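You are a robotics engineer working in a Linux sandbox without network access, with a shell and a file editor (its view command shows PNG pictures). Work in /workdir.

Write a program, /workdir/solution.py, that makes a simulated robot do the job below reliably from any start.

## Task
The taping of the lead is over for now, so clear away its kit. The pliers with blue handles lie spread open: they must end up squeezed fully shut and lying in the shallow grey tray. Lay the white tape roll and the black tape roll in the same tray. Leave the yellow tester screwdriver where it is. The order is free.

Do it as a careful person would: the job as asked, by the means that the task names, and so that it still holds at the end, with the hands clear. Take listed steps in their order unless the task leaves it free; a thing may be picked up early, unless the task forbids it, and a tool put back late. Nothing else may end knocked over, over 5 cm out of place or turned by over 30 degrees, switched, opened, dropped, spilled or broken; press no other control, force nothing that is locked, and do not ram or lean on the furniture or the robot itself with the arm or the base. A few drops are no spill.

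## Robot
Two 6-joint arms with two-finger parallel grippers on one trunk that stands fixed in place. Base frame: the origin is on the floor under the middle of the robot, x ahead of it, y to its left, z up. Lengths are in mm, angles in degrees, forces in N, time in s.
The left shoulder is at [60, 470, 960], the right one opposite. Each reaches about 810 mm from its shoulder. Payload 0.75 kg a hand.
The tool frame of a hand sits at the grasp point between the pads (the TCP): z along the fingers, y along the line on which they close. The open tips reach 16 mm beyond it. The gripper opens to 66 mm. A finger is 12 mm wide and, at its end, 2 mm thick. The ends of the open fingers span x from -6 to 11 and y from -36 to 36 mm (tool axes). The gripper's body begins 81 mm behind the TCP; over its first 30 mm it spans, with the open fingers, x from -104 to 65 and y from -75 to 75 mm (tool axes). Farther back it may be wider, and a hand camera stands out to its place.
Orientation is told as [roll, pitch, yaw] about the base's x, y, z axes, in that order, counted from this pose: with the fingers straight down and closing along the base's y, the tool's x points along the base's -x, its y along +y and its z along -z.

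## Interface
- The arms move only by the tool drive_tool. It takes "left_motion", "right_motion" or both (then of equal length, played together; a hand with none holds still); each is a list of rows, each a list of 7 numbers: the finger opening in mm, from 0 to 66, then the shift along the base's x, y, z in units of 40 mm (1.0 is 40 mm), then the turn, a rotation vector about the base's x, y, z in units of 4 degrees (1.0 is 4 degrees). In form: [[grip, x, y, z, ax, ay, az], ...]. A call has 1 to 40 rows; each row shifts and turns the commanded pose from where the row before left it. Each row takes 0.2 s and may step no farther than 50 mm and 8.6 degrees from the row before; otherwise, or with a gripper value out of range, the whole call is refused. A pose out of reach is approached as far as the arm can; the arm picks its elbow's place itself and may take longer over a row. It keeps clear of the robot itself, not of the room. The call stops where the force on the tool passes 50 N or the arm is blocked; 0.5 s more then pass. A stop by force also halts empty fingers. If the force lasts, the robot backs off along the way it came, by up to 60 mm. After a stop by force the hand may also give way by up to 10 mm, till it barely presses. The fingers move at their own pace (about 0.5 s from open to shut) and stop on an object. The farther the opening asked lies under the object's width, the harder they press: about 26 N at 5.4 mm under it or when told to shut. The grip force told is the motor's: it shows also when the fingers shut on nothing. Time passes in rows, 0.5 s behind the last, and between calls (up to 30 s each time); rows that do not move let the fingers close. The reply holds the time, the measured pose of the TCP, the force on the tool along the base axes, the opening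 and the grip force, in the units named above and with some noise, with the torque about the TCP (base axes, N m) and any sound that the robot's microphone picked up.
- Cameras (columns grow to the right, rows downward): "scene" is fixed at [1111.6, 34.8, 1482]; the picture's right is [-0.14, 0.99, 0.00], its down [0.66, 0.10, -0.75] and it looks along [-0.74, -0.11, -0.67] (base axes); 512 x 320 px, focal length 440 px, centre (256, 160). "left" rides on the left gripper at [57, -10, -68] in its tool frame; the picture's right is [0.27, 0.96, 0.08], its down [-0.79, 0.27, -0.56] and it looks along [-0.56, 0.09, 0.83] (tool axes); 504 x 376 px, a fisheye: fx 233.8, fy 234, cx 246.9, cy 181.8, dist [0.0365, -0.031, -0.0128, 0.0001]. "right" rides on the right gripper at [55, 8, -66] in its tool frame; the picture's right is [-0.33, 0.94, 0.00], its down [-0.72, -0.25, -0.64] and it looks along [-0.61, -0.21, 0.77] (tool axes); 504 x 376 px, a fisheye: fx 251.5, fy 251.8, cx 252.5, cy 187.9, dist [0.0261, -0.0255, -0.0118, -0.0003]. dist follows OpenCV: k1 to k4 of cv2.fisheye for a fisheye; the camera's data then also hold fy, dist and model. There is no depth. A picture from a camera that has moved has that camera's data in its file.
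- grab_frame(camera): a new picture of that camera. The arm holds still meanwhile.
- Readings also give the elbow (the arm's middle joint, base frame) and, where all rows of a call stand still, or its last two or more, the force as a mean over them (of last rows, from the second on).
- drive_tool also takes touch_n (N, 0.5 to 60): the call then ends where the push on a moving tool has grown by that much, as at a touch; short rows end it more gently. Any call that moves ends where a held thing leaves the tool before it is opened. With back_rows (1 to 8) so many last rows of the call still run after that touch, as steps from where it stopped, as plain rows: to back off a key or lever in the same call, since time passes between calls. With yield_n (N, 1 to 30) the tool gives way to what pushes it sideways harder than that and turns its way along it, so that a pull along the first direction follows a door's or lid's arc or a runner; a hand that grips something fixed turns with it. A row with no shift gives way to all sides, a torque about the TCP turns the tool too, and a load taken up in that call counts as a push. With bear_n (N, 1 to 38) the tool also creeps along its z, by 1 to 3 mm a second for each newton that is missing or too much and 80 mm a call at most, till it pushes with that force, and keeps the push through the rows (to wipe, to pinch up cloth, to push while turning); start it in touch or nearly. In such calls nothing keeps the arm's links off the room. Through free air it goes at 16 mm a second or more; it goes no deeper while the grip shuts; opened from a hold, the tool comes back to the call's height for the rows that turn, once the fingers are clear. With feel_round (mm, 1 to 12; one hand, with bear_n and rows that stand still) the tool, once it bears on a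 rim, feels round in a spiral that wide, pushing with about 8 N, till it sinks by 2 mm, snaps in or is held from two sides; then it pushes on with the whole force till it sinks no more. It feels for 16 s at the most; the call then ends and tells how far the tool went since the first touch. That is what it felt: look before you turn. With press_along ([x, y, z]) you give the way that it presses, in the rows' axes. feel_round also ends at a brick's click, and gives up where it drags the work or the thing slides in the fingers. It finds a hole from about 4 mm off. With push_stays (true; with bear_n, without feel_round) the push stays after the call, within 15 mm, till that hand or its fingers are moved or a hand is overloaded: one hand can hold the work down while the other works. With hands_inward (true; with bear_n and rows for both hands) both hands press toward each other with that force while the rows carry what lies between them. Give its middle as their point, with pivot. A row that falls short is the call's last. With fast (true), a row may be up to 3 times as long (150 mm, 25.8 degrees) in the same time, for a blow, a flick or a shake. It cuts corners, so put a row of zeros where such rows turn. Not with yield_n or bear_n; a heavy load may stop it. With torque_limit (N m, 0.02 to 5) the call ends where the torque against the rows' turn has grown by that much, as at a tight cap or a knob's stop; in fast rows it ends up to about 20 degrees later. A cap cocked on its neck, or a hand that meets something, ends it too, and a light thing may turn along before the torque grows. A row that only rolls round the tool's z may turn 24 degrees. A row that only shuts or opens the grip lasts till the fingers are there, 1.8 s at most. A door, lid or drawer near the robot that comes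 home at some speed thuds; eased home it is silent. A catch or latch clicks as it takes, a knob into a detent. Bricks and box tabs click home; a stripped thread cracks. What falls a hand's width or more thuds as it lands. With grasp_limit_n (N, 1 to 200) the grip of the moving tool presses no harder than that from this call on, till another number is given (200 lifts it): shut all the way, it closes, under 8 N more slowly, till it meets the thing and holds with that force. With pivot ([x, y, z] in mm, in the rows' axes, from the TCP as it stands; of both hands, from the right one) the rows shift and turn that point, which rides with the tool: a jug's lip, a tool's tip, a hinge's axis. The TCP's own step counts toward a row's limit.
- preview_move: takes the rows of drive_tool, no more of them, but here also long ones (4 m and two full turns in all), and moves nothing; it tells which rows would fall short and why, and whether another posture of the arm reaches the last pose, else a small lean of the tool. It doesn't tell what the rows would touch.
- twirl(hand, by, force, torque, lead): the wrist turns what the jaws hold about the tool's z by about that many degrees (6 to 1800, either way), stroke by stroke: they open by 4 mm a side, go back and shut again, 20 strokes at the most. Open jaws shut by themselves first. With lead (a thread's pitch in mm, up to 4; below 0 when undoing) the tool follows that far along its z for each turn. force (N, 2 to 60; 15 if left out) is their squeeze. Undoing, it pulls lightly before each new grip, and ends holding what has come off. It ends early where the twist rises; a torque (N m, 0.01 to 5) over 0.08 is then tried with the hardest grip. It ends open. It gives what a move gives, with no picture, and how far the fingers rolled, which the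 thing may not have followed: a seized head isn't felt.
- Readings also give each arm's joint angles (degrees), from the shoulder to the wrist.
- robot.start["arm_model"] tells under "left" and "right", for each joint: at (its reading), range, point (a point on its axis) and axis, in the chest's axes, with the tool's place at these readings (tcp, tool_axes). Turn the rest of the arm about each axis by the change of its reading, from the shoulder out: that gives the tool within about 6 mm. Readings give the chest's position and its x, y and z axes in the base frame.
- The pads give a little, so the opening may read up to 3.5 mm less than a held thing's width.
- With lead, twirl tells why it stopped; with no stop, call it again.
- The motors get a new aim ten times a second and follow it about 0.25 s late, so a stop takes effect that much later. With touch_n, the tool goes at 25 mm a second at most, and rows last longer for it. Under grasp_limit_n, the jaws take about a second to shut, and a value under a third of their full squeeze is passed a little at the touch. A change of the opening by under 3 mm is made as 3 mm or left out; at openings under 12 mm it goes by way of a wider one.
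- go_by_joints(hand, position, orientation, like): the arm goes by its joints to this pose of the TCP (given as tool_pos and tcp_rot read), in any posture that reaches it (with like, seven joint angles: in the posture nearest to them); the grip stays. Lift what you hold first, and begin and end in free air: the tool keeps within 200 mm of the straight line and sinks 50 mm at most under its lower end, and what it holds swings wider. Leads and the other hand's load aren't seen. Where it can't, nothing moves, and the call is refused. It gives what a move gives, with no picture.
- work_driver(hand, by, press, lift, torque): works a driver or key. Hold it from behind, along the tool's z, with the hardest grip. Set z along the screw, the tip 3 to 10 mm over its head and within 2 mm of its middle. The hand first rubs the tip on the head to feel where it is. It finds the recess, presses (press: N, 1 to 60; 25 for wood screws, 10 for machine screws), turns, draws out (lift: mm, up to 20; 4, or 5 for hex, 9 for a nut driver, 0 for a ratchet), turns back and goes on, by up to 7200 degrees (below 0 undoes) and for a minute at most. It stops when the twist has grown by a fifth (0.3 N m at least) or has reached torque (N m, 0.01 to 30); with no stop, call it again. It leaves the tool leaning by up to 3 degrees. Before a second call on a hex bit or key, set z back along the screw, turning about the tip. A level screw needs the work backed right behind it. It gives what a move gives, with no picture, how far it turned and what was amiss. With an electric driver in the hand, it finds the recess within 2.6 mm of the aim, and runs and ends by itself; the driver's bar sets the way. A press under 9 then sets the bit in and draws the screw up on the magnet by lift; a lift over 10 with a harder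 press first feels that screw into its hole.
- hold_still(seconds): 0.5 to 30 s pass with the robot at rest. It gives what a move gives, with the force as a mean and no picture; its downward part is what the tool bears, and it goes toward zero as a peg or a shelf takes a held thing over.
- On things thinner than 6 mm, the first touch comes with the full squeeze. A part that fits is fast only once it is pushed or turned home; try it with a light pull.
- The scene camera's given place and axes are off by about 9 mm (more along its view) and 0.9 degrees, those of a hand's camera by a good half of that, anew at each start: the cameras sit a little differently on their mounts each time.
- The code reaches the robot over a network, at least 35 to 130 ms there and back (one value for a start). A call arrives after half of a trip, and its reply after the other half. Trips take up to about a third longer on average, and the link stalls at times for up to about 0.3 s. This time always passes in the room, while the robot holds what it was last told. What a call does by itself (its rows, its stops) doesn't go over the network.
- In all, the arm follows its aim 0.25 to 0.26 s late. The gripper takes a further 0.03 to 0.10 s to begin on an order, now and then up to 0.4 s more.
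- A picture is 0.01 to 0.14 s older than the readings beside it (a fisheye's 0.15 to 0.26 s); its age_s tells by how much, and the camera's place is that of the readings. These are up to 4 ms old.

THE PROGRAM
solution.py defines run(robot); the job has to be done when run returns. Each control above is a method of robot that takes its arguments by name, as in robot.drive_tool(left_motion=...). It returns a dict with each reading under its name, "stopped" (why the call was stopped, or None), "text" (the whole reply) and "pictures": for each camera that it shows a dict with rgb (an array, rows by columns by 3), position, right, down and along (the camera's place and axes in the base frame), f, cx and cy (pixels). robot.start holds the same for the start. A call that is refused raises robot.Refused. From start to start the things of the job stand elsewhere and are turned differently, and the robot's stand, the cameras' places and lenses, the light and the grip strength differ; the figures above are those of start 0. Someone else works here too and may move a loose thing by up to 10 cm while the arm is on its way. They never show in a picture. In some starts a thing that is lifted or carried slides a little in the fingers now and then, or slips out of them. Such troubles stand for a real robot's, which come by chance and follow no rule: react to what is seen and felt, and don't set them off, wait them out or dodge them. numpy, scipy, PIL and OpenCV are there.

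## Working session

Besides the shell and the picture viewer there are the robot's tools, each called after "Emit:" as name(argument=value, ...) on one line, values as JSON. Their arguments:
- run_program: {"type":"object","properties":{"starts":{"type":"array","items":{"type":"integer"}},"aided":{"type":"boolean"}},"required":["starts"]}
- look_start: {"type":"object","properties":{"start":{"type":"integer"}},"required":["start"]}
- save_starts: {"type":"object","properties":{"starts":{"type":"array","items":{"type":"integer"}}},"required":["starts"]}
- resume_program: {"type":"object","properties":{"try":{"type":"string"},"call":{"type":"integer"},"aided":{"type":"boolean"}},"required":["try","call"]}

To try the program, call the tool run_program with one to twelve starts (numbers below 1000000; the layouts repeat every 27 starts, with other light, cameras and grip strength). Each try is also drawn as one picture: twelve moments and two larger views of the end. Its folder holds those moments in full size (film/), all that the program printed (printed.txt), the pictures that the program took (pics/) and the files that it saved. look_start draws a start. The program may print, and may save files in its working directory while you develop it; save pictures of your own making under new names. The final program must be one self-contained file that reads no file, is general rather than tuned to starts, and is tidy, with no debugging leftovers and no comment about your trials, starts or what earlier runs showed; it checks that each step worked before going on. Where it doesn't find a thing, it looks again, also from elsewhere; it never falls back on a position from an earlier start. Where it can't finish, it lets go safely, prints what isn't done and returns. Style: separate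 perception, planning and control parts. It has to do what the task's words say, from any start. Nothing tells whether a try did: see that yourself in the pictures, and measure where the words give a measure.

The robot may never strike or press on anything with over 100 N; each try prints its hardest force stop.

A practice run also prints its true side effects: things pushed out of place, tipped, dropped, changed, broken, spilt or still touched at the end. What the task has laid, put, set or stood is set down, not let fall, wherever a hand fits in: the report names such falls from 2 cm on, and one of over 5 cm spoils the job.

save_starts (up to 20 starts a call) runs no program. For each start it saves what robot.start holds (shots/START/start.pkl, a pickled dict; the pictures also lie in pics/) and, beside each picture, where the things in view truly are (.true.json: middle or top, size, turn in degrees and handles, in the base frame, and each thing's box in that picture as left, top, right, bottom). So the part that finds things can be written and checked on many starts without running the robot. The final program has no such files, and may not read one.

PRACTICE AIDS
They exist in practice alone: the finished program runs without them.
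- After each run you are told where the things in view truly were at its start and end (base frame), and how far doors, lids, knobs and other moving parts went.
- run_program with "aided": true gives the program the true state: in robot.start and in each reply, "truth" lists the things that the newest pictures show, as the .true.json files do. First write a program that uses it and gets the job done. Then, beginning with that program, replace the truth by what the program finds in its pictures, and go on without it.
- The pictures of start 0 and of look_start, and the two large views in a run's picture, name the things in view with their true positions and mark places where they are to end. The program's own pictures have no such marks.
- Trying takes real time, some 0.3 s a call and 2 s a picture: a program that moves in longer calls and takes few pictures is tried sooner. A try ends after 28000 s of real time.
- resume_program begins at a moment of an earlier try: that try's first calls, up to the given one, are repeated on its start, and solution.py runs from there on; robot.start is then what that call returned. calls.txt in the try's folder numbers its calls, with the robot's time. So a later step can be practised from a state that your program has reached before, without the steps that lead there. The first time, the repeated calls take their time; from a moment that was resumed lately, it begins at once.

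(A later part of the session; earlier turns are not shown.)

```bash
cd /workdir/dev && python sm.py '022_*'
```

```text
022_start54 [38s Pr c2.1 p-20] **47s#4 no longer where it was seen** [56s Pr c1.8 p-15] L1.7 L8.5 TRAY+3#13 tilt-p23#13 [140s Wl c15.6 p-20] **147s#18 no longer where it was seen** [156s Wl c14.4 p-20] L0.6 L0.1 [259s Pr c86.3 p-25] L5.1 **286s#36 no firm grip** [294s Pr c62.6 p-25] L2.5 L13.9 TRAY+3#44 tilt-p8#44 [370s Pr c7.6 p-30] L-4.4 !407:stopped in row 3 (right hand): the force on the to tilt-p7#55 TRAY+6#56 MOVED-W6#56 L21.8 !428:stopped in row 3 (right hand): the force on the to !431:stopped in row 4 (right hand): the force on the to !432:stopped in row 3 (right hand): the force on the to !434:stopped in row 4 (right hand): the force on the to !435:stopped in row 3 (right hand): the force on the to !437:stopped in row 4 (right hand): the force on the to !438:stopped in row 3 (right hand): the force on the to !441:stopped in row 4 (right hand): the force on the to !442:stopped in row 4 (right hand): the force on the to !445:stopped in row 2 (right hand): the force on the to !446:stopped in row 4 (right hand): the force on the to !449:stopped in row 3 (right hand): the force on the to !451:stopped in row 3 (right hand): the force on the to !452:stopped in row 4 (right hand): the force on the to !454:stopped in row 4 (right hand): the force on the to tilt-p7#68 !458:stopped in row 1 (right hand): the force on the to L33.2 [485s Pr c6.0 p-30] L-5.3 L12.7 tilt-p8#79 [558s Pr c7.4 p-30] L-6.8 L11.0 tilt-p7#90 [640s Pr c6.1 p-30] L-3.3 !686:stopped in row 3 (right hand): the force on the to L13.9 tilt-p25#104 [736s Bl c8.8 p-30] **744s#110 no longer where it was seen** [754s Bl c8.7 p-30] L2.3 L23.0 L-1.9 [868s Bl c3.9 p15] L0.6 L18.8
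022_start55 [25s Pr c2.2 p0] **35s#4 no longer where it was seen** [46s Pr c2.1 p0] L-0.1 tilt-p7#12 L24.9 L0.6 [139s Pr c4.6 p5] L-0.0 L-0.7 [217s Wl c0.2 p-5] **223s#31 no longer where it was seen** [231s Wl c0.2 p-5] L0.8 L5.4 [292s Bl c3.7 p-10] **302s#43 no longer where it was seen** [313s Bl c4.6 p15] L1.1 L23.3 L8.8 [426s Bl c4.3 p25] L1.3 L3.9
022_start56 [27s Pr c3.8 p-10] **34s#4 no longer where it was seen** [42s Pr c2.8 p-5] L1.2 L18.4 L0.6 [130s Pr c2.0 p-10] L1.5 L2.1 TRAY+5#28 [204s Wl c0.2 p5] **211s#32 no longer where it was seen** [220s Wl c0.1 p0] L-1.0 L-3.5 [297s Wl c0.1 p0] L-0.2 L-2.0 TRAY+4#50 [361s Bl c0.0 p0] **366s#54 no longer where it was seen** [373s Bl c0.0 p0] L0.3 L-0.4 TRAY+4#63
022_start57 [20s Pr c4.6 p20] **32s#4 no longer where it was seen** [43s Pr c0.4 p0] L0.7 L19.6 L-0.4 [161s Pr c7.9 p15 flip slide t120] L1.3 !189:stopped in row 1 (right hand): the force on the to L8.7 [201s Pr c4.6 p5] L2.2 L0.0 TRAY+4#34 [283s Wr c0.1 p0] **291s#38 no longer where it was seen** [299s Wr c0.1 p0] L2.1 L0.2 [382s Bl c8.6 p0 relay] **388s#53 no longer where it was seen** [403s Bl c8.6 p0 relay] L1.5 L0.9 [469s Br c0.6 p-10] L2.2 L-0.5
022_start58 [23s Pr c3.0 p0] **33s#4 no longer where it was seen** [42s Pr c0.5 p0] L1.0 L12.0 tilt-p19#13 [114s Pr c29.5 p0] L3.1 L0.4 [184s Wl c0.9 p-10] **193s#28 no longer where it was seen** [203s Wl c1.0 p-10] L0.9 L-0.6 TRAY+3#37 [284s Bl c2.9 p-20] **290s#41 no longer where it was seen** [298s Bl c3.6 p20] L1.4 L3.8
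```

```bash
cd /workdir && ls && ls runs | tail -20 && wc -l src/*.py && cat dev/build.sh
```

```text
dev
out
pics
runs
shots
solution.py
src
start0
019_start43
019_start47
019_start50
019_start69
019_start74
019_start96
020_start35
020_start69
020_start96
021_start15
021_start20
021_start42
021_start62
021_start8
021_start96
022_start54
022_start55
022_start56
022_start57
022_start58
   67 src/a_head.py
  185 src/b_view.py
  154 src/c_bench.py
  528 src/d_things.py
  441 src/e_plan.py
  174 src/f_control.py
  350 src/g_job.py
 1899 total
#!/bin/sh
cd /workdir; cat src/*.py > dev/sol.py
[ "$1" = dev ] && cat dev/sol.py dev/harness.py > solution.py
[ "$1" = drop ] && cat dev/sol.py dev/sabotage.py dev/harness.py > solution.py
[ "$1" = moved ] && cat dev/sol.py dev/moved.py dev/harness.py > solution.py
[ "$1" = final ] && cp dev/sol.py solution.py
python -c "import ast;ast.parse(open('dev/sol.py').read())"
```

```bash
cd /workdir && cat src/a_head.py src/b_view.py src/c_bench.py
```

```text
"""Clear away the taping kit: squeeze the pliers shut, lay them and both tape rolls in the tray.

The file has four parts: perception (pictures to things), planning (things to hand poses),
control (hand poses to robot calls) and the job that ties them together.
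Lengths are in mm, angles in degrees, forces in N, all in the base frame unless told otherwise.
"""
from copy import copy
from dataclasses import dataclass, replace
from itertools import combinations, product

import cv2
import numpy as np
from scipy import ndimage
from scipy.optimize import least_squares
from scipy.spatial import cKDTree
from scipy.spatial.transform import Rotation

HANDS = ("left", "right")
UP = np.array([0.0, 0.0, 1.0])
LEVEL = (0.0, 0.0)
FINGERS_DOWN = np.diag([-1.0, 1.0, -1.0])
FULL_OPENING = 66.0
TIP_REACH = 16.0


def turn(axis, angle):
    """Rotation matrix (or a stack of them) about the axis 'x', 'y' or 'z'."""
    angle = np.radians(angle)
    i = "xyz".index(axis)
    j, k = (i + 1) % 3, (i + 2) % 3
    matrix = np.zeros(np.shape(angle) + (3, 3))
    matrix[..., i, i] = 1.0
    matrix[..., j, j] = matrix[..., k, k] = np.cos(angle)
    matrix[..., k, j] = np.sin(angle)
    matrix[..., j, k] = -np.sin(angle)
    return matrix


def from_rotvec(vector):
    return Rotation.from_rotvec(vector, degrees=True).as_matrix()


def to_rotvec(matrix):
    return Rotation.from_matrix(matrix).as_rotvec(degrees=True)


def wrap(angle, period=360.0):
    return (angle + period / 2) % period - period / 2


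def length(vector):
    return np.linalg.norm(vector, axis=-1)


def bearing(vector):
    return np.degrees(np.arctan2(vector[..., 1], vector[..., 0]))


def heading(angle):
    """Level unit vector (x, y) at this bearing."""
    return np.stack([np.cos(np.radians(angle)), np.sin(np.radians(angle))], axis=-1)


def at_height(xy, z):
    xy = np.asarray(xy, float)[..., :2]
    return np.concatenate([xy, np.broadcast_to(z, xy.shape[:-1])[..., None]], axis=-1)

# ======================================================================================
# Perception
# ======================================================================================

LENS_LIMIT = 1.02   # radians off its axis to which a fisheye's picture is usable
UNIT_BALL = np.array([turn("z", a) @ turn("y", b)[0] for a, b in product(range(0, 360, 30), range(-90, 91, 30))])


class View:
    """A picture, the camera that took it, and a mask of the pixels that the robot leaves clear.

    The camera's told orientation errs by a small turn about the pivot.
    """

    def __init__(self, picture):
        self.position = self.pivot = np.array(picture["position"], float)
        self.axes = np.array([picture[name] for name in ("right", "down", "along")], float)
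        self.focal = np.array([picture["f"], picture.get("fy", picture["f"])], float)
        self.centre = np.array([picture["cx"], picture["cy"]], float)
        self.dist = picture["dist"] if picture.get("model") == "fisheye" else None
        rgb = cv2.GaussianBlur(np.asarray(picture["rgb"], np.float32), (0, 0), 0.6)
        self.light = np.log(rgb.mean(axis=2) + 10.0)
        self.blue = (rgb[..., 2] - rgb[..., :2].max(axis=2)) / (rgb[..., 2] + 15.0)
        self.clear = np.ones(self.light.shape, np.float32)
        if self.dist is not None:
            rows, columns = np.indices(self.light.shape)
            off_axis = length((np.stack([columns, rows], axis=-1) - self.centre) / self.focal)
            self.clear[off_axis > LENS_LIMIT] = 0.0

    def project(self, points):
        local = (points - self.position) @ self.axes.T
        if self.dist is None:
            gain = 1.0 / np.maximum(local[..., 2], 1.0)
        else:
            aside = length(local[..., :2]) + 1e-9
            angle = np.arctan2(aside, local[..., 2])
            square = np.minimum(angle, 1.2) ** 2
            gain = angle * np.polyval([*self.dist[::-1], 1.0], square) / aside
        return local[..., :2] * gain[..., None] * self.focal + self.centre

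    def pixel_size(self, point):
        """Width that one pixel covers at this point."""
        return length(point - self.position) / self.focal[0]

    def sees(self, points):
        return sample(self.clear, self.project(points)) > 0.99

    def hide_hull(self, points):
        pixels = np.clip(self.project(points), -2000, 2000).astype(np.int32)
        cv2.fillConvexPoly(self.clear, cv2.convexHull(pixels), 0.0)

    def without(self, centres, radii):
        """This view with all that lies behind these balls out of sight."""
        view = copy(self)
        view.clear = self.clear.copy()
        for centre, radius in zip(centres, np.broadcast_to(radii, len(centres))):
            if (centre - self.position) @ self.axes[2] > radius:
                view.hide_hull(centre + radius * UNIT_BALL)
        return view


def sample(image, pixels):
    """The image's values at sub-pixel places; 0 outside it."""
    places = np.reshape(pixels, (-1, 2))[:, ::-1].T
    return ndimage.map_coordinates(image, places, order=1).reshape(np.shape(pixels)[:-1])


def level_grid(middle, reach, step, z):
    """A square of points on a level plane; columns run along x and rows along y."""
    ticks = np.arange(-reach, reach + step / 2, step)
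    return at_height(np.stack(np.meshgrid(middle[0] + ticks, middle[1] + ticks), axis=-1), z)


def strokes(start, end, count):
    """Short pieces of an edge, as pairs of points. Its dark side lies to the left of its way."""
    shares = (np.arange(count)[:, None] + np.array([0.5, 0.6])) / count
    return np.asarray(start) + shares[..., None] * (np.asarray(end) - np.asarray(start))


def seek_edges(view, pieces, search):
    """For each piece: the image normal, the nearby dark-to-light edge, its strength, if in sight."""
    pixels = view.project(pieces)
    way = pixels[:, 1] - pixels[:, 0]
    normal = np.stack([-way[:, 1], way[:, 0]], axis=-1) / (length(way)[:, None] + 1e-9)
    offsets = np.arange(-search - 1.5, search + 1.6, 0.5)
    line = pixels[:, :1] + offsets[:, None] * normal[:, None]
    light, clear = sample(view.light, line), sample(view.clear, line) > 0.99
    rise = (light[:, 6:] + light[:, 4:-2] - light[:, 2:-4] - light[:, :-6]) / 2
    rise *= clear[:, 6:] & clear[:, :-6]
    offsets = offsets[3:-3]
    best = np.argmax(rise * (1.0 - 0.5 * (offsets / search) ** 2), axis=1)
    edge = pixels[:, 0] + offsets[best, None] * normal
    return normal, edge, rise[np.arange(len(best)), best], clear[:, clear.shape[1] // 2]


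def fit_outline(views, outline, start, spread, searches):
    """Fit the values of outline(values, view) to the edges in the views, seeking so many mm wide.

    Returns the values and, for each piece of the outline, if it is in sight and if it lies on an edge.
    """
    start = np.asarray(start, float)
    values = start
    for search in searches:
        targets = []
        for view in views:
            pieces = outline(values, view)
            pixels = np.clip(round(search / view.pixel_size(pieces.mean(axis=(0, 1)))), 2, 40)
            normal, edge, strength, _ = seek_edges(view, pieces, pixels)
            targets.append((view, normal, edge, np.clip((strength - 0.05) / 0.2, 0, 1), max(0.7, pixels / 4)))

        def misfit(trial):
            parts = [(trial - start) / spread]
            for view, normal, edge, weight, slack in targets:
                miss = np.sum((view.project(outline(trial, view)[:, 0]) - edge) * normal, axis=1)
                parts.append(weight * slack * np.arctan(miss / slack))
            return np.concatenate(parts)

        values = least_squares(misfit, values, x_scale=spread, max_nfev=12).x
    found = [seek_edges(view, outline(values, view), 1.5)[2:] for view in views]
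    strength, in_sight = (np.array(part) for part in zip(*found))
    return values, in_sight.any(axis=0), np.any(in_sight & (strength > 0.12), axis=0)


# ---- The hand's own fingers -----------------------------------------------------------

# A finger's outline as its camera sees it: tool x, distance outward from the pad, tool z.
FINGER_OUTLINE = np.array([[14.5, 16.7, -16.0], [8.0, 3.1, 16.2], [7.7, 0.0, 16.0],
                           [-1.0, 0.0, 15.7], [-12.5, 3.2, -16.0]])
# A finger's cross sections: tool z, half width along x, thickness.
FINGER_SECTIONS = np.array([[16.0, 6.0, 3.0], [8.0, 7.5, 7.0], [0.0, 9.0, 10.5], [-8.0, 11.0, 14.0],
                            [-18.0, 13.5, 19.0], [-30.0, 16.0, 28.0], [-42.0, 19.0, 42.0],
                            [-70.0, 22.0, 42.0]])
PAD_MIDDLE = 2.5    # tool x of the pads' middle line


def finger_corners(opening, side, margin=0.0):
    """Points on the four long edges of one finger, in the tool frame."""
    return np.array([[PAD_MIDDLE + along * (half + margin), side * (opening / 2 + out), z + margin]
                     for z, half, thickness in FINGER_SECTIONS
                     for along in (-1, 1) for out in (-margin, thickness + margin)])


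def finger_strokes(opening):
    pieces = []
    for side in (-1, 1):
        corners = (FINGER_OUTLINE + [0.0, opening / 2, 0.0]) * [1, side, 1]
        for first, count in ((0, 14), (2, 6), (3, 12)):
            pieces.append(strokes(*corners[first:first + 2][::side], count))
    return np.concatenate(pieces)


class HandView(View):
    """A hand camera's picture; seat and seat_axes tell how that camera sits in the tool frame."""

    def __init__(self, picture, seat, seat_axes, opening):
        super().__init__(picture)
        self.seat, self.seat_axes, self.opening = seat, seat_axes, opening
        self.rotation = self.read_rotation = self.axes.T @ seat_axes
        self.tcp = self.pivot = self.position - self.rotation @ seat
        self.features = self.bench = None

    def set_pose(self, mount, skew, shift=0.0):
        """Correct the camera's seat on the tool by mount and the tool's orientation by skew."""
        self.rotation = from_rotvec(skew) @ self.read_rotation
        self.position = self.tcp + shift + self.rotation @ (self.seat + mount)
        self.axes = self.seat_axes @ self.rotation.T

    def hide_fingers(self):
        for side in (-1, 1):
            self.hide_hull(self.tcp + finger_corners(self.opening, side, 1.5) @ self.rotation.T)


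def measure_mount(view):
    """How far a hand camera sits from its told place, by its view of the fingers; with a score."""
    pieces = finger_strokes(view.opening)

    def outline(mount, _):
        return view.tcp + (pieces - mount) @ view.rotation.T

    fits = [fit_outline([view], outline, [x, y, 0.0], np.full(3, 6.0), (5.5, 3.5, 1.7, 1.0))
            for x, y in product((0, -7, 7, -14, 14), (0, -7, 7))]
    mount, _, on_edge = max(fits, key=lambda fit: fit[2].mean())
    return mount, on_edge.mean()


# ---- The bench, known by its speckles -------------------------------------------------

def top_view(view, channel, grid):
    """A channel as it looks on the grid, and where that is in sight; the rest is filled smoothly."""
    pixels = view.project(grid)
    values, seen = sample(channel, pixels), sample(view.clear, pixels) > 0.99
    usual = np.median(values[seen]) if seen.any() else 0.0
    fill = (blurred(values * seen, 12) + 1e-4 * usual) / (blurred(seen, 12) + 1e-4)
    return np.where(seen, values, fill), seen


def blurred(image, sigma):
    return cv2.GaussianBlur(image.astype(np.float32), (0, 0), sigma)


def speckles(view, bench):
    """Marks on the bench: their places, their rays in the camera's axes, and their descriptors."""
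    height = view.position[2] - bench
    step = height / 230
    grid = level_grid(view.position + 0.8 * height * view.axes[2], 1.2 * height, step, bench)
    light, seen = top_view(view, view.light, grid)
    grain = np.clip(128 + 800 * (blurred(light, 0.8) - blurred(light, 6)), 0, 255).astype(np.uint8)
    sift = cv2.SIFT_create(2500, contrastThreshold=0.01)
    found = sift.detect(grain, cv2.erode(seen.astype(np.uint8), np.ones((13, 13))))
    upright = [cv2.KeyPoint(*mark.pt, mark.size, 0, mark.response, mark.octave)
               for mark in {mark.pt: mark for mark in found}.values()]
    if len(upright) < 20:
        return None
    marks, descriptors = sift.compute(grain, upright)
    places = at_height(grid[0, 0, :2] + step * np.array([mark.pt for mark in marks]), bench)
    return places, (places - view.position) @ view.axes.T, descriptors


def shared_speckles(first, second):
    """The rays of the marks that two views have in common; None if they are too few."""
    if first.features is None or second.features is None:
        return None
    (places_a, rays_a, looks_a), (places_b, rays_b, looks_b) = first.features, second.features
    matches = [(best.queryIdx, best.trainIdx) for best, rival in cv2.BFMatcher().knnMatch(looks_a, looks_b, 2)
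               if best.distance < 0.8 * rival.distance
               and length(places_a[best.queryIdx] - places_b[best.trainIdx]) < 70]
    if len(matches) < 20:
        return None
    a, b = np.array(matches).T
    tolerance = 1.2 * max(view.pixel_size(places_a[a].mean(axis=0)) for view in (first, second))
    _, agree = cv2.findHomography(places_a[a, :2], places_b[b, :2], cv2.RANSAC, tolerance)
    kept = np.flatnonzero(agree)
    if len(kept) < 20:
        return None
    kept = kept[::1 + len(kept) // 80]
    return rays_a[a[kept]], rays_b[b[kept]]


def posture_change(first, second):
    """A measure, in mm, of how far the arm has moved between two views."""
    return length(first.tcp - second.tcp) + 5 * length(to_rotvec(first.read_rotation @ second.read_rotation.T))


class HandEye:
    """What one hand's pictures tell of its camera's mount, its true orientation and the bench's height.

    The arm's readings drift with its posture, so the last two are found anew with every picture.
    """

    SKEW_DRIFT, PLACE_DRIFT = 0.003, 0.012      # for each mm of posture change

    def __init__(self, picture, tcp, rotation, bench):
        first = View(picture)
        self.seat, self.seat_axes = (first.position - tcp) @ rotation, first.axes @ rotation
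        self.mount, self.mount_score = np.zeros(3), 0.0
        self.skew, self.skew_doubt = np.zeros(3), 3.0
        self.bench, self.bench_doubt = bench, 60.0
        self.views, self.links = [], []

    @property
    def knows_bench(self):
        return self.bench_doubt < 9.0

    @property
    def overviews(self):
        """The kept views but for the close-ups, after which things get moved."""
        return [view for view in self.views if view.tcp[2] - self.bench > 130.0]

    def take_in(self, picture, opening, load=None):
        """Refine the calibration with a new picture; returns its view, with the pose corrected."""
        view = HandView(picture, self.seat, self.seat_axes, opening)
        if self.mount_score < 0.9 and view.opening > FULL_OPENING - 2:
            mount, score = measure_mount(view)
            if score > max(self.mount_score, 0.7):
                self.mount, self.mount_score = mount, score
        view.set_pose(self.mount, self.skew)
        view.hide_fingers()
        view.features = speckles(view.without(*load.hull()) if load else view, self.bench)
        change = posture_change(self.views[-1], view) if self.views else 0.0
        self.skew_doubt += self.SKEW_DRIFT * change
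        self.bench_doubt += self.PLACE_DRIFT * change
        self.views = [old for old in self.views if 20 < length(old.position - view.position) < 300][-3:] + [view]
        self.links = [link for link in self.links if link[0] in self.views and link[1] in self.views]
        offered = [(old, view, shared_speckles(old, view)) for old in self.views[:-1]]
        sound = [link for link in offered if link[2] is not None and self._adjust([link])[2] < 25]
        self.links += sound
        bench, skew, _ = self._adjust(self.links)
        if sound:
            self.skew, self.skew_doubt = skew, 0.7
            self.bench, self.bench_doubt = bench, 0.018 * (view.position[2] - bench)
        view.set_pose(self.mount, self.skew)
        view.bench = self.bench
        return view

    def _adjust(self, links):
        """Turn and shift the views, and lift the bench, till the shared marks fall together.

        Returns the bench's height, the newest view's skew, and how unlikely the outcome is.
        """
        views = self.views
        changes = np.array([posture_change(a, b) for a, b in zip(views, views[1:])])[:, None]

        def on_bench(view, rays, bench):
            rays = rays @ view.axes
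            return view.position + rays * (bench - view.position[2]) / rays[:, 2:]

        def misfit(values):
            bench, (skews, shifts) = values[0], values[1:].reshape(2, -1, 3)
            for view, skew, shift in zip(views, skews, shifts):
                view.set_pose(self.mount, skew, shift)
            parts = [(bench - self.bench) / self.bench_doubt, (skews[-1] - self.skew) / self.skew_doubt,
                     shifts[-1] / 0.05, np.diff(shifts, axis=0) / (0.3 + self.PLACE_DRIFT * changes),
                     np.diff(skews, axis=0) / (0.15 + self.SKEW_DRIFT * changes)]
            for first, second, rays in links:
                a, b = on_bench(first, rays[0], bench), on_bench(second, rays[1], bench)
                parts.append(np.arcsinh((a - b)[:, :2] / np.hypot(first.pixel_size(a), second.pixel_size(b))[:, None]))
            return np.concatenate([np.ravel(part) for part in parts])

        start = np.r_[self.bench, np.tile(self.skew, len(views)), np.zeros(3 * len(views))]
        values = least_squares(misfit, start, max_nfev=40).x
        rest = misfit(values)
        return values[0], values[1:].reshape(2, -1, 3)[0, -1], rest @ rest - 0.15 * len(rest)


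def bare_bench(views, grid):
    """Where on the grid two views show the same speckles, and where two views could have."""
    bare, compared = np.zeros((2,) + grid.shape[:2], bool)
    grains = []
    for view in views:
        light, seen = top_view(view, view.light, grid)
        steep = view.position[2] - grid[..., 2] > 0.5 * length(view.position - grid)
        grains.append((blurred(light, 0.7) - blurred(light, 2.5), ndimage.binary_erosion(seen, iterations=2) & steep))
    for (a, seen_a), (b, seen_b) in combinations(grains, 2):
        power = np.sqrt(blurred(a * a, 3) * blurred(b * b, 3))
        compared |= seen_a & seen_b
        bare |= seen_a & seen_b & (blurred(a * b, 3) > 0.55 * power) & (power < 0.07 ** 2)
    return bare, compared
```

```bash
cd /workdir && cat src/d_things.py
```

```text
# ---- The things. Each model has a usual size, and a scale that is measured. -----------

@dataclass(frozen=True)
class Tray:
    middle: np.ndarray          # of its underside
    yaw: float                  # bearing of its length
    size: np.ndarray            # outer length and width
    score: float = 0.0
    sides_seen: int = 0

    USUAL_SIZE = np.array([243.0, 203.0])
    WALL = 3.0

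    @property
    def height(self):
        return 0.05 * self.size.sum()

    @property
    def floor(self):
        return self.middle[2] + self.WALL

    def corners(self, inset=0.0, height=0.0):
        signs = np.array([[1, -1], [1, 1], [-1, 1], [-1, -1]])
        return self.middle + at_height(signs * (self.size / 2 - inset), height) @ turn("z", self.yaw).T

    def room(self, points):
        """How far points lie within the walls; negative for those outside."""
        local = (points - self.middle) @ turn("z", self.yaw)
        return np.min(self.size / 2 - self.WALL - np.abs(local[..., :2]), axis=-1)

    def outline(self, eye):
        """Both edges of the four dark bands that the walls make for a camera at eye."""
        outer = [self.corners(0.0, 0.0), self.corners(0.0, self.height)]
        inner = [self.corners(self.WALL, self.WALL), self.corners(self.WALL, self.height)]
        pieces = []
        for side in range(4):
            ends = [side, (side + 1) % 4]
            faces_eye = int(heading(self.yaw + 90 * side) @ (eye - outer[0][side])[:2] > 0)
            pieces += [strokes(*outer[1 - faces_eye][ends], 24), strokes(*inner[faces_eye][ends[::-1]], 16)[2:-2]]
        return np.concatenate(pieces)


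@dataclass(frozen=True, kw_only=True)
class Thing:
    name: str
    middle: np.ndarray          # on its underside, about where it is gripped
    yaw: float = 0.0
    lean: tuple = LEVEL         # rotation vector about x and y
    propped: bool = False       # whether it rests on the tray's rim or on another thing
    scale: float = 1.0
    score: float = 0.0

    SURE_SCORE = {"pliers": 0.78, "white roll": 0.66, "black roll": 0.56}

    @property
    def is_sure(self):
        return self.score > self.SURE_SCORE[self.name]

    @property
    def attitude(self):
        return from_rotvec([*self.lean, 0.0]) @ turn("z", self.yaw)

    @property
    def height(self):
        return self.USUAL_HEIGHT * self.scale

    def posed(self, middle, attitude):
        lean = Rotation.align_vectors([attitude[:, 2]], [UP])[0]
        yaw = bearing(lean.inv().apply(attitude[:, 0]))
        return replace(self, middle=middle, yaw=float(yaw), lean=lean.as_rotvec(degrees=True)[:2])

    def taken_along(self, old_tray, tray):
        """The thing where it is after the tray that it lies in has moved."""
        spin = tray.yaw - old_tray.yaw
        middle = tray.middle + turn("z", spin) @ (self.middle - old_tray.middle)
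        return replace(self, middle=middle, yaw=self.yaw + spin)

    def distance_to(self, other):
        """How far any part of it lies from the same part of the other."""
        return length(self.discs()[0] - other.discs()[0]).max()

    def gap_to(self, other):
        (centres, radii), (other_centres, other_radii) = self.discs(), other.discs()
        return np.min(length((centres[:, None] - other_centres)[..., :2]) - radii[:, None] - other_radii)

    def highest_underside(self):
        centres, radii = self.discs()
        return np.max(centres[:, 2] + radii * np.sin(np.radians(length(self.lean)))) - self.height / 2

    def hull(self):
        """Balls that enclose the thing: their centres and radii."""
        centres, radii = self.discs()
        return centres, radii + 4.0


@dataclass(frozen=True, kw_only=True)
class Roll(Thing):
    glow: float = 0.0           # how much lighter it looks against its ground than against the bench

    waist = (0.0, 0.0)          # where it is gripped, in its own frame
    USUAL_RADIUS, USUAL_HEIGHT, USUAL_LEAN = 24.5, 17.3, 28.0
    TRAY_GLOW, HALO = 0.35, -0.25
    VARIES = {"glow": 0.05}     # what is fitted besides place and size, with its usual error
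    # Radii of the hole and of the core as shares of the roll's; then the log brightness, against the
    # bench, of the ground in the hole, and of the tape's face, the core's face, the inner and outer wall.
    LOOKS = {"white roll": (0.66, 0.725, -0.5, (0.37, -1.0, -1.2, -0.15)),
             "black roll": (0.815, 0.885, -0.35, (-0.75, 0.3, -0.55, -1.1))}

    @property
    def radius(self):
        return self.USUAL_RADIUS * self.scale

    def discs(self):
        """The footprint as discs: their centres and radii."""
        return (self.middle + self.attitude[:, 2] * self.height / 2)[None], np.array([self.radius])

    def patch(self, blur):
        """Where to compare model and picture: spokes across the roll's upper face."""
        return self.ring(max(0.65 - blur / 9, 0.1), min(1.12 + blur / 8, 1.6))

    def ring(self, inner, outer):
        """Points in the plane of the upper face, between two shares of the radius."""
        spokes = heading(np.arange(0, 360, 3))[:, None] * np.linspace(inner, outer, 26)[:, None]
        return self.middle + at_height(spokes * self.radius, self.height) @ self.attitude.T

    def is_likely(self, view):
        """The white roll's face is much lighter than its hole; the black roll's pattern is fainter."""
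        face, hole = (np.median(self.seen(view, self.ring(*shares))) for shares in ((0.78, 0.96), (0.3, 0.62)))
        if self.name == "white roll":
            return self.score > 0.81 and face - hole > 0.62
        return self.score > 0.42 and face - hole < 0.58

    @staticmethod
    def seen(view, points):
        return sample(view.light, view.project(points))

    @staticmethod
    def pattern(spokes):
        """The edges along the spokes, at an even contrast all round."""
        spokes = ndimage.uniform_filter1d(spokes - ndimage.gaussian_filter1d(spokes, 4.0), 5, axis=0)
        power = ndimage.uniform_filter1d(np.mean(spokes ** 2, axis=1), 11)
        return spokes / np.sqrt(power[:, None] + 0.0005)

    def render(self, eye, points, blur):
        """The log brightness that a camera at eye sees in the direction of each point."""
        hole, core, ground, shades = self.LOOKS[self.name]
        tape_face, core_face, inner, outer = np.add(shades, self.glow)
        attitude = self.attitude
        eye, rays = (eye - self.middle) @ attitude, (points - eye) @ attitude
        top, foot = (eye[:2] + rays[..., :2] * (height - eye[2]) / rays[..., 2:] for height in (self.height, 0.0))
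        way = foot - top
        share = np.clip(-np.sum(top * way, axis=-1) / (np.sum(way * way, axis=-1) + 1e-9), 0, 1)

        def within(offsets, part):
            return 0.5 + 0.5 * np.tanh((part * self.radius - length(offsets)) / blur)

        nearest = top + share[..., None] * way
        around = self.HALO * np.exp(-np.maximum(length(nearest) - self.radius, 0.0) / 5.0)
        rings = [around + (outer - around) * within(nearest, 1.0), tape_face, core_face,
                 inner + (ground - inner) * within(foot, hole)]
        return rings[0] + sum((inside - outside) * within(top, part)
                              for outside, inside, part in zip(rings, rings[1:], (1.0, core, hole)))


def ball_chain(knots, count):
    """Evenly spaced balls (x, y, radius) through the given ones."""
    knots = np.array(knots, float)
    run = np.r_[0.0, np.cumsum(length(np.diff(knots[:, :2], axis=0)))]
    return np.stack([np.interp(np.linspace(0, run[-1], count), run, knot) for knot in knots.T], axis=1)


@dataclass(frozen=True, kw_only=True)
class Pliers(Thing):
    """Their yaw is the bearing from the jaws to the handles."""
    name: str = "pliers"
    spread: float = 0.0         # angle by which they stand open

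    # The shut pliers as balls: distance behind the pivot, distance off the middle line, radius.
    HANDLE = np.vstack([ball_chain([[36, 9.6, 5.7], [42, 9.6, 6.0], [52, 11.6, 5.9], [64, 15.8, 7.0],
                                    [80, 19.7, 6.9], [100, 23.4, 7.2], [125, 23.0, 6.7], [151.3, 21.9, 5.7]], 30),
                        ball_chain([[37.4, 10.9, 7.7], [33.9, 19.1, 3.8]], 4)])
    HEAD = ball_chain([[-43, 0, 6], [-20, 0, 13], [0, 0, 14], [25, 0, 12]], 7)
    GRIP = 40.0                 # how far behind the pivot their middle lies
    USUAL_HEIGHT, USUAL_LEAN = 15.0, 12.0
    VARIES = {"yaw": 6.0, "spread": 8.0}

    @property
    def is_shut(self):
        return self.spread < 3.0

    @property
    def waist(self):
        """The grip lies just behind the handles' guards, which swing back as the pliers shut."""
        return np.array([np.interp(self.spread, (0.0, 22.0), (8.0, 0.0)), 0.0]) * self.scale

    @property
    def head(self):
        """The root of the jaws."""
        return np.array([-self.GRIP - 6.0, 0.0]) * self.scale

    def swung(self, angle):
        """The pliers once their head is pushed aside: they turn about a point between the handles."""
        shift = 60.0 * self.scale * (heading(self.yaw) - heading(self.yaw + angle))
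        return replace(self, middle=self.middle + at_height(shift, 0.0), yaw=self.yaw + angle)

    def discs(self, with_head=True):
        """Centres and radii of the balls that make up the pliers, or only their blue handles."""
        half = self.HANDLE @ turn("z", self.spread / 2).T
        balls = np.vstack([half, half * [1, -1, 1]] + ([self.HEAD] if with_head else []))
        local = at_height((balls[:, :2] - [self.GRIP, 0.0]) * self.scale, self.height / 2)
        return self.middle + local @ self.attitude.T, balls[:, 2] * self.scale

    def patch(self, blur):
        """Where to compare model and picture: points on and around the handles."""
        centres, _ = self.discs(with_head=False)
        grid = centres.mean(axis=0) + level_grid((0, 0), 100, 1.0 + blur / 2, 0.0) @ self.attitude.T
        return grid[cKDTree(centres).query(grid)[0] < 13 + 3 * blur][:, None]

    def is_likely(self, view):
        return self.score > 0.7 and -5 < self.spread < 40

    @staticmethod
    def seen(view, points):
        """From 0 for the ground's colour to 1 for the handles'."""
        blue = sample(view.blue, view.project(points))
        full = max(np.percentile(blue, 92), 0.3)
        none = max(np.percentile(blue, 25), 0.0)
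        return np.clip(((blue - none) / max(full - none, 0.15) - 0.15) / 0.7, 0, 1)

    @staticmethod
    def pattern(values):
        return (values - values.mean()) / (values.std() + 1e-3)

    def render(self, eye, points, blur):
        """1 where a camera at eye sees a handle in the direction of a point, else 0."""
        return render_balls(*self.discs(with_head=False), eye, points, blur)


def render_balls(centres, radii, eye, points, blur):
    rays = (points - eye) / length(points - eye)[..., None]
    offsets = centres - eye
    misses = np.sqrt(np.maximum(np.sum(offsets ** 2, axis=1) - (rays @ offsets.T) ** 2, 0.0))
    return 0.5 + 0.5 * np.tanh(np.max(radii - misses, axis=-1) / blur)


def peaks(scores, count, apart, least):
    """Indices of the highest local maxima of a map."""
    found = np.argwhere((scores == ndimage.maximum_filter(scores, apart)) & (scores > least))
    return [tuple(index) for index in sorted(found, key=lambda index: -scores[tuple(index)])[:count]]


def match_template(image, template, faint):
    """Correlation of a square template centred on each cell; low where the image's contrast is faint."""
    template = (template - template.mean()) / template.std() / template.size
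    variance = ndimage.uniform_filter(image ** 2, len(template)) - ndimage.uniform_filter(image, len(template)) ** 2
    return cv2.filter2D(image, -1, template, borderType=cv2.BORDER_REFLECT) / np.sqrt(variance + faint ** 2)


def fit_tray(views, tray, resize=False, doubt=15.0):
    """The tray near where it is thought to be; its score is 0 unless the sides in sight fix its place.

    With resize its size is measured. Otherwise small errors of scale, height and tilt are allowed
    for, so that a far side, seen at a flat angle, doesn't shift the tray much.
    """
    def model(values):
        return Tray(at_height(values[:2], tray.middle[2]), values[2], values[3:] if resize else tray.size)

    def outline(values, view):
        pieces = model(values).outline(view.position)
        if resize:
            return pieces
        pieces = pieces + values[3] * (pieces - model(values).middle) + values[4] * UP
        return view.pivot + (pieces - view.pivot) @ from_rotvec([*values[5:], 0.0])

    start = np.r_[tray.middle[:2], tray.yaw, tray.size if resize else np.zeros(4)]
    spread = np.r_[doubt, doubt, 0.4 * doubt, [15.0, 15.0] if resize else [0.02, 5.0, 1.5, 1.5]] / 3
    values, in_sight, on_edge = fit_outline(views, outline, start, spread, np.geomspace(25.0, 2.0, 5))
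    in_sight, on_edge = (flags.reshape(4, -1).sum(axis=1) for flags in (in_sight, on_edge))
    seen, missing = on_edge >= np.maximum(0.35 * in_sight, 6), on_edge < 0.35 * in_sight - 3
    fixed = seen[::2].any() and seen[1::2].any() and not missing.any()
    return replace(model(values), score=fixed * on_edge.sum() / (in_sight.sum() + 10), sides_seen=seen.sum())


def find_tray(view, near, reach, size=None):
    """Search the level of near for a dark rectangle with walls; None if there is none."""
    step = 4.0
    grid = level_grid(near, reach + 170, step, near[2] + 11)
    light, seen = top_view(view, view.light, grid)
    slopes = [ndimage.gaussian_filter(light, 1.0, order) * ndimage.binary_erosion(seen, iterations=2)
              for order in ((0, 1), (1, 0))]
    usual = Tray.USUAL_SIZE if size is None else size
    guesses = []
    for yaw in range(0, 180, 4):
        spin = cv2.getRotationMatrix2D(((len(grid) - 1) / 2,) * 2, yaw, 1.0)
        total, halves = 0.0, []
        for axis in (0, 1):
            across, along = (np.tensordot(heading(yaw + 90 * k), slopes, 1) for k in (axis, axis + 1))
            edges = np.sign(across) * np.clip(np.abs(across) - 2 * np.abs(along), 0, 0.08) / 0.08
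            edges = cv2.warpAffine(edges.astype(np.float32), spin, edges.shape)
            edges = ndimage.uniform_filter1d(edges, int(0.8 * usual[1 - axis] / step), axis=axis)
            tried = np.arange(int(0.42 * usual[axis] / step), int(0.64 * usual[axis] / step))
            pairs = np.array([np.roll(edges, -half, 1 - axis) - np.roll(edges, half, 1 - axis)
                              for half in tried])
            total = total + pairs.max(axis=0)
            halves.append(tried[pairs.argmax(axis=0)])
        for row, column in peaks(total, 2, 15, 1.0):
            cell = cv2.invertAffineTransform(spin) @ [column, row, 1.0]
            seen_size = 2 * step * np.array([half[row, column] for half in halves]) - 10.0
            guesses.append(Tray(at_height(grid[0, 0, :2] + step * cell, near[2]), yaw,
                                seen_size if size is None else size, total[row, column]))
    guesses.sort(key=lambda guess: -guess.score)
    fits = [fit_tray([view], guess, resize=size is None) for guess in guesses[:8]]
    fits = [fit for fit in fits if fit.score > 0.5 and fit.sides_seen >= (4 if size is None else 3)
            and np.all(np.abs(fit.size / Tray.USUAL_SIZE - 1) < 0.25)]
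    return max(fits, key=lambda fit: fit.score, default=None)


def fit_rendering(views, thing, least_blur, hinges):
    """One round of fit_thing, with the model blurred by at least so many mm."""
    sights = []
    for view in views:
        blur = max(least_blur, 1.4 * view.pixel_size(thing.middle))
        points = thing.patch(blur)
        in_sight = view.sees(points).all(axis=1)
        if in_sight.mean() > 0.3:
            sights.append((view, points[in_sight], blur))
        elif view is views[-1]:
            return replace(thing, score=0.0)

    def model(steps):
        varied = {name: getattr(thing, name) + error * step
                  for (name, error), step in zip(thing.VARIES.items(), steps[3:])}
        if len(hinges) == 0:
            return replace(thing, middle=thing.middle + [6, 6, 0] * steps[:3], scale=thing.scale + 0.05 * steps[2],
                           **varied)
        return replace(thing, middle=thing.middle + [6, 6, 4] * steps[:3],
                       lean=thing.lean + 6 * steps[-len(hinges):] @ hinges, **varied)

    def standard(parts):
        return np.concatenate([thing.pattern(part).ravel() / np.sqrt(part.size * len(parts)) for part in parts])

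    def drawn(steps):
        trial = model(steps)
        return standard([trial.render(view.position, points, blur) for view, points, blur in sights])

    seen = standard([thing.seen(view, points) for view, points, _ in sights])
    steps = least_squares(lambda trial: np.r_[drawn(trial) - seen, 0.02 * trial],
                          np.zeros(3 + len(thing.VARIES) + len(hinges)), max_nfev=20, ftol=1e-3).x
    return replace(model(steps), score=float(drawn(steps) @ seen))


def fit_thing(views, thing, hinges=()):
    """The thing near where it is thought to be; its score is 0 if the last view shows too little of it.

    Without hinges it is taken to lie flat on its level, and its size is measured.
    Otherwise its height is measured, and its lean about these level axes.
    """
    for blur in (2.5, 0.6):
        thing = fit_rendering(views, thing, blur, hinges)
    return thing if abs(thing.scale - 1) < 0.22 else replace(thing, score=0.0)


def fit_propped(views, thing, wall_yaw):
    """The thing near where it is thought to be, though it may lie higher and lean any way."""
    face = thing.middle + thing.height * thing.attitude[:, 2]
    sight = views[-1].position - face
    guesses = [thing]
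    if not (thing.propped and thing.is_sure):
        for lean in thing.USUAL_LEAN * heading(wall_yaw + np.arange(0, 360, 90)):
            under = face + 10.0 * sight / sight[2] - thing.height * replace(thing, lean=lean).attitude[:, 2]
            guesses.append(replace(thing, middle=under, lean=lean))
    return max((fit_thing(views, guess, np.eye(2)) for guess in guesses), key=lambda fit: fit.score)


def find_rolls(view, name, near, reach):
    """All that looks like the named roll on the level of near."""
    step = np.clip(1.2 * view.pixel_size(near), 1.2, 2.0)
    half = int(38 / step)

    def detail(image):
        return np.tanh((image - blurred(image, 3.0)) / 0.2)

    usual = Roll(name=name, middle=near, glow=Roll.TRAY_GLOW / 3)
    grid = level_grid(near, reach + half * step, step, near[2] + usual.height)
    light, seen = top_view(view, view.light, grid)
    details, scales = detail(light) * seen, (0.88, 0.96, 1.04, 1.12)
    scores = np.zeros((len(scales),) + light.shape)
    tile = int(np.clip(0.3 * (view.position[2] - near[2]) / step, 20, 80))
    for row, column in product(range(half, len(grid) - half, tile), repeat=2):
        rows, columns = (slice(first, min(first + tile, len(grid) - half)) for first in (row, column))
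        if seen[rows, columns].any():
            middle = grid[rows, columns].mean(axis=(0, 1))
            patch = details[rows.start - half:rows.stop + half, columns.start - half:columns.stop + half]
            for chart, scale in zip(scores, scales):
                template = replace(usual, middle=at_height(middle, near[2]), scale=scale).render(
                    view.position, level_grid(middle, half * step, step, middle[2]), max(step, view.pixel_size(middle)))
                chart[rows, columns] = match_template(patch, detail(template), 0.2)[half:-half, half:-half]
    return [fit_thing([view], replace(usual, middle=at_height(grid[cell], near[2]),
                                      scale=scales[scores.argmax(axis=0)[cell]]))
            for cell in peaks(scores.max(axis=0), 8, half, 0.15)]


def find_pliers(view, near, reach):
    """All that looks like two blue handles, open or shut, on the level of near."""
    step = 3.0
    grid = level_grid(near, reach + 130, step, near[2] + Pliers.USUAL_HEIGHT / 2)
    blue, _ = top_view(view, view.blue, grid)
    blue = np.clip(blue, 0.1, 0.55)
    blue = ndimage.gaussian_filter(blue - ndimage.grey_opening(blue, 15), 1.2)
    guesses = []
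    for yaw, spread in product(range(0, 360, 10), (0.0, 12.0, 25.0)):
        usual = Pliers(middle=at_height(-50 * heading(yaw), 0.0), yaw=yaw, spread=spread)
        template = usual.render(1e4 * UP, level_grid((0, 0), 96, step, 0.0), 5.0)
        scores = match_template(blue, template, 0.03)
        cell = np.unravel_index(scores.argmax(), scores.shape)
        guesses.append(replace(usual, middle=at_height(grid[cell] + usual.middle, near[2]), score=scores[cell]))
    guesses.sort(key=lambda guess: -guess.score)
    turned = [guess for guess in guesses if abs(wrap(guess.yaw - guesses[0].yaw)) > 90]
    return [fit_thing([view], guess) for guess in guesses[:3] + turned[:1] if guess.score > 0.25]


def find_thing(view, name, near, reach):
    """Whatever looks a little like the named thing, the best first."""
    fits = find_pliers(view, near, reach) if name == "pliers" else find_rolls(view, name, near, reach)
    return sorted(fits, key=lambda fit: -fit.score)


class Workplace:
    """The tray and the things, where a hand's camera saw them last."""

    STRAY = 150.0       # how far from its last place a thing is sought
    TRUST = 0.12        # added to the score of a thing that is still where it was seen

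    def __init__(self):
        self.tray = None
        self.things = {}
        self.lifted = {}        # the scales of the things that have been lifted, and so may no longer lie flat

    def others(self, name):
        return [thing for thing in self.things.values() if thing.name != name]

    def in_tray(self, thing):
        return self.tray.room(thing.middle) > 0

    def is_by_wall(self, thing):
        centres, radii = thing.discs()
        return np.min(np.abs(self.tray.room(centres)) - radii) < 10

    def is_crowded(self, thing):
        return self.is_by_wall(thing) or any(thing.gap_to(other) < 2 for other in self.others(thing.name))

    def is_stowed(self, name):
        """Whether the thing lay flat within the tray's walls, and shut if it is the pliers."""
        thing = self.things.get(name)
        if thing is None or not thing.is_sure or thing.propped:
            return False
        centres, radii = thing.discs()
        return np.min(self.tray.room(centres) - radii) > -10 and (name != "pliers" or thing.is_shut)

    def measure_tray(self, views, near):
        """Find the tray and its size in views from above."""
        for view in views:
            tray = find_tray(view, at_height(near, views[-1].bench), self.STRAY)
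            tray = tray and fit_tray(views, tray, resize=True)
            if tray and tray.score > 0.5:
                self.tray = tray
                return True
        return False

    def follow_tray(self, view, search=False):
        """Note where the view shows the tray; what lies in it goes along. False if it doesn't show it."""
        old = self.tray = replace(self.tray, middle=at_height(self.tray.middle, view.bench))
        tray = fit_tray([view], old, doubt=7.0)
        if tray.score < 0.55 and search:
            tray = find_tray(view, old.middle, self.STRAY, old.size) or tray
        if tray.score < 0.5:
            return False
        self.tray = replace(tray, yaw=old.yaw + wrap(tray.yaw - old.yaw, 180))
        self.things = {name: thing.taken_along(old, self.tray) if old.room(thing.middle) > 0 else thing
                       for name, thing in self.things.items()}
        return True

    def laid_flat(self, thing, bench):
        """The thing as it would lie on the bench or the tray's floor."""
        inside = self.in_tray(thing)
        middle = at_height(thing.middle, bench + inside * Tray.WALL)
        thing = replace(thing, middle=middle, lean=LEVEL, propped=False)
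        return replace(thing, yaw=0.0, glow=inside * Roll.TRAY_GLOW) if isinstance(thing, Roll) else thing

    def follow(self, name, views, near):
        """The thing as the last view shows it at its last place or, failing that, around near; else None."""
        for guess in self._guesses(name, views[-1], near):
            thing = self._fit(guess, views)
            if thing.is_sure:
                self.things[name] = thing
                return thing
        return None

    def _guesses(self, name, view, near):
        if name in self.things:
            yield self.things[name]
        found = find_thing(view, name, at_height(near, view.bench), self.STRAY)
        yield from [thing for thing in found if thing.is_likely(view)][:1]
        if name in self.lifted:
            yield from [replace(thing, propped=True, score=0.0) for thing in found if self.is_crowded(thing)
                        and all(length(thing.middle - other.middle) > 15 for other in self.others(name))][:4]

    def _fit(self, guess, views):
        """Fit the thing as lying flat, unless it may be propped up and two views show that it is."""
        bench = views[-1].bench
        flat = fit_thing(views[-1:], self.laid_flat(guess, bench))
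        if guess is self.things.get(guess.name) and guess.is_sure and flat.distance_to(guess) < 12.0:
            flat = replace(flat, score=flat.score + self.TRUST)
        start = flat if flat.is_sure and not guess.propped else guess
        if guess.name not in self.lifted or not self.is_crowded(start):
            return flat
        start = start if start.propped else self.laid_flat(start, bench)
        free = fit_propped(views[-2:], replace(start, scale=self.lifted[guess.name]), self.tray.yaw)
        if free.is_sure and free.highest_underside() > flat.middle[2] + 12.0:
            return replace(free, propped=True)
        return flat

    def lose(self, thing):
        """Note that the thing is about there, but has to be seen again."""
        self.things[thing.name] = replace(thing, score=0.0, propped=False)
        self.lifted.setdefault(thing.name, thing.scale)
```

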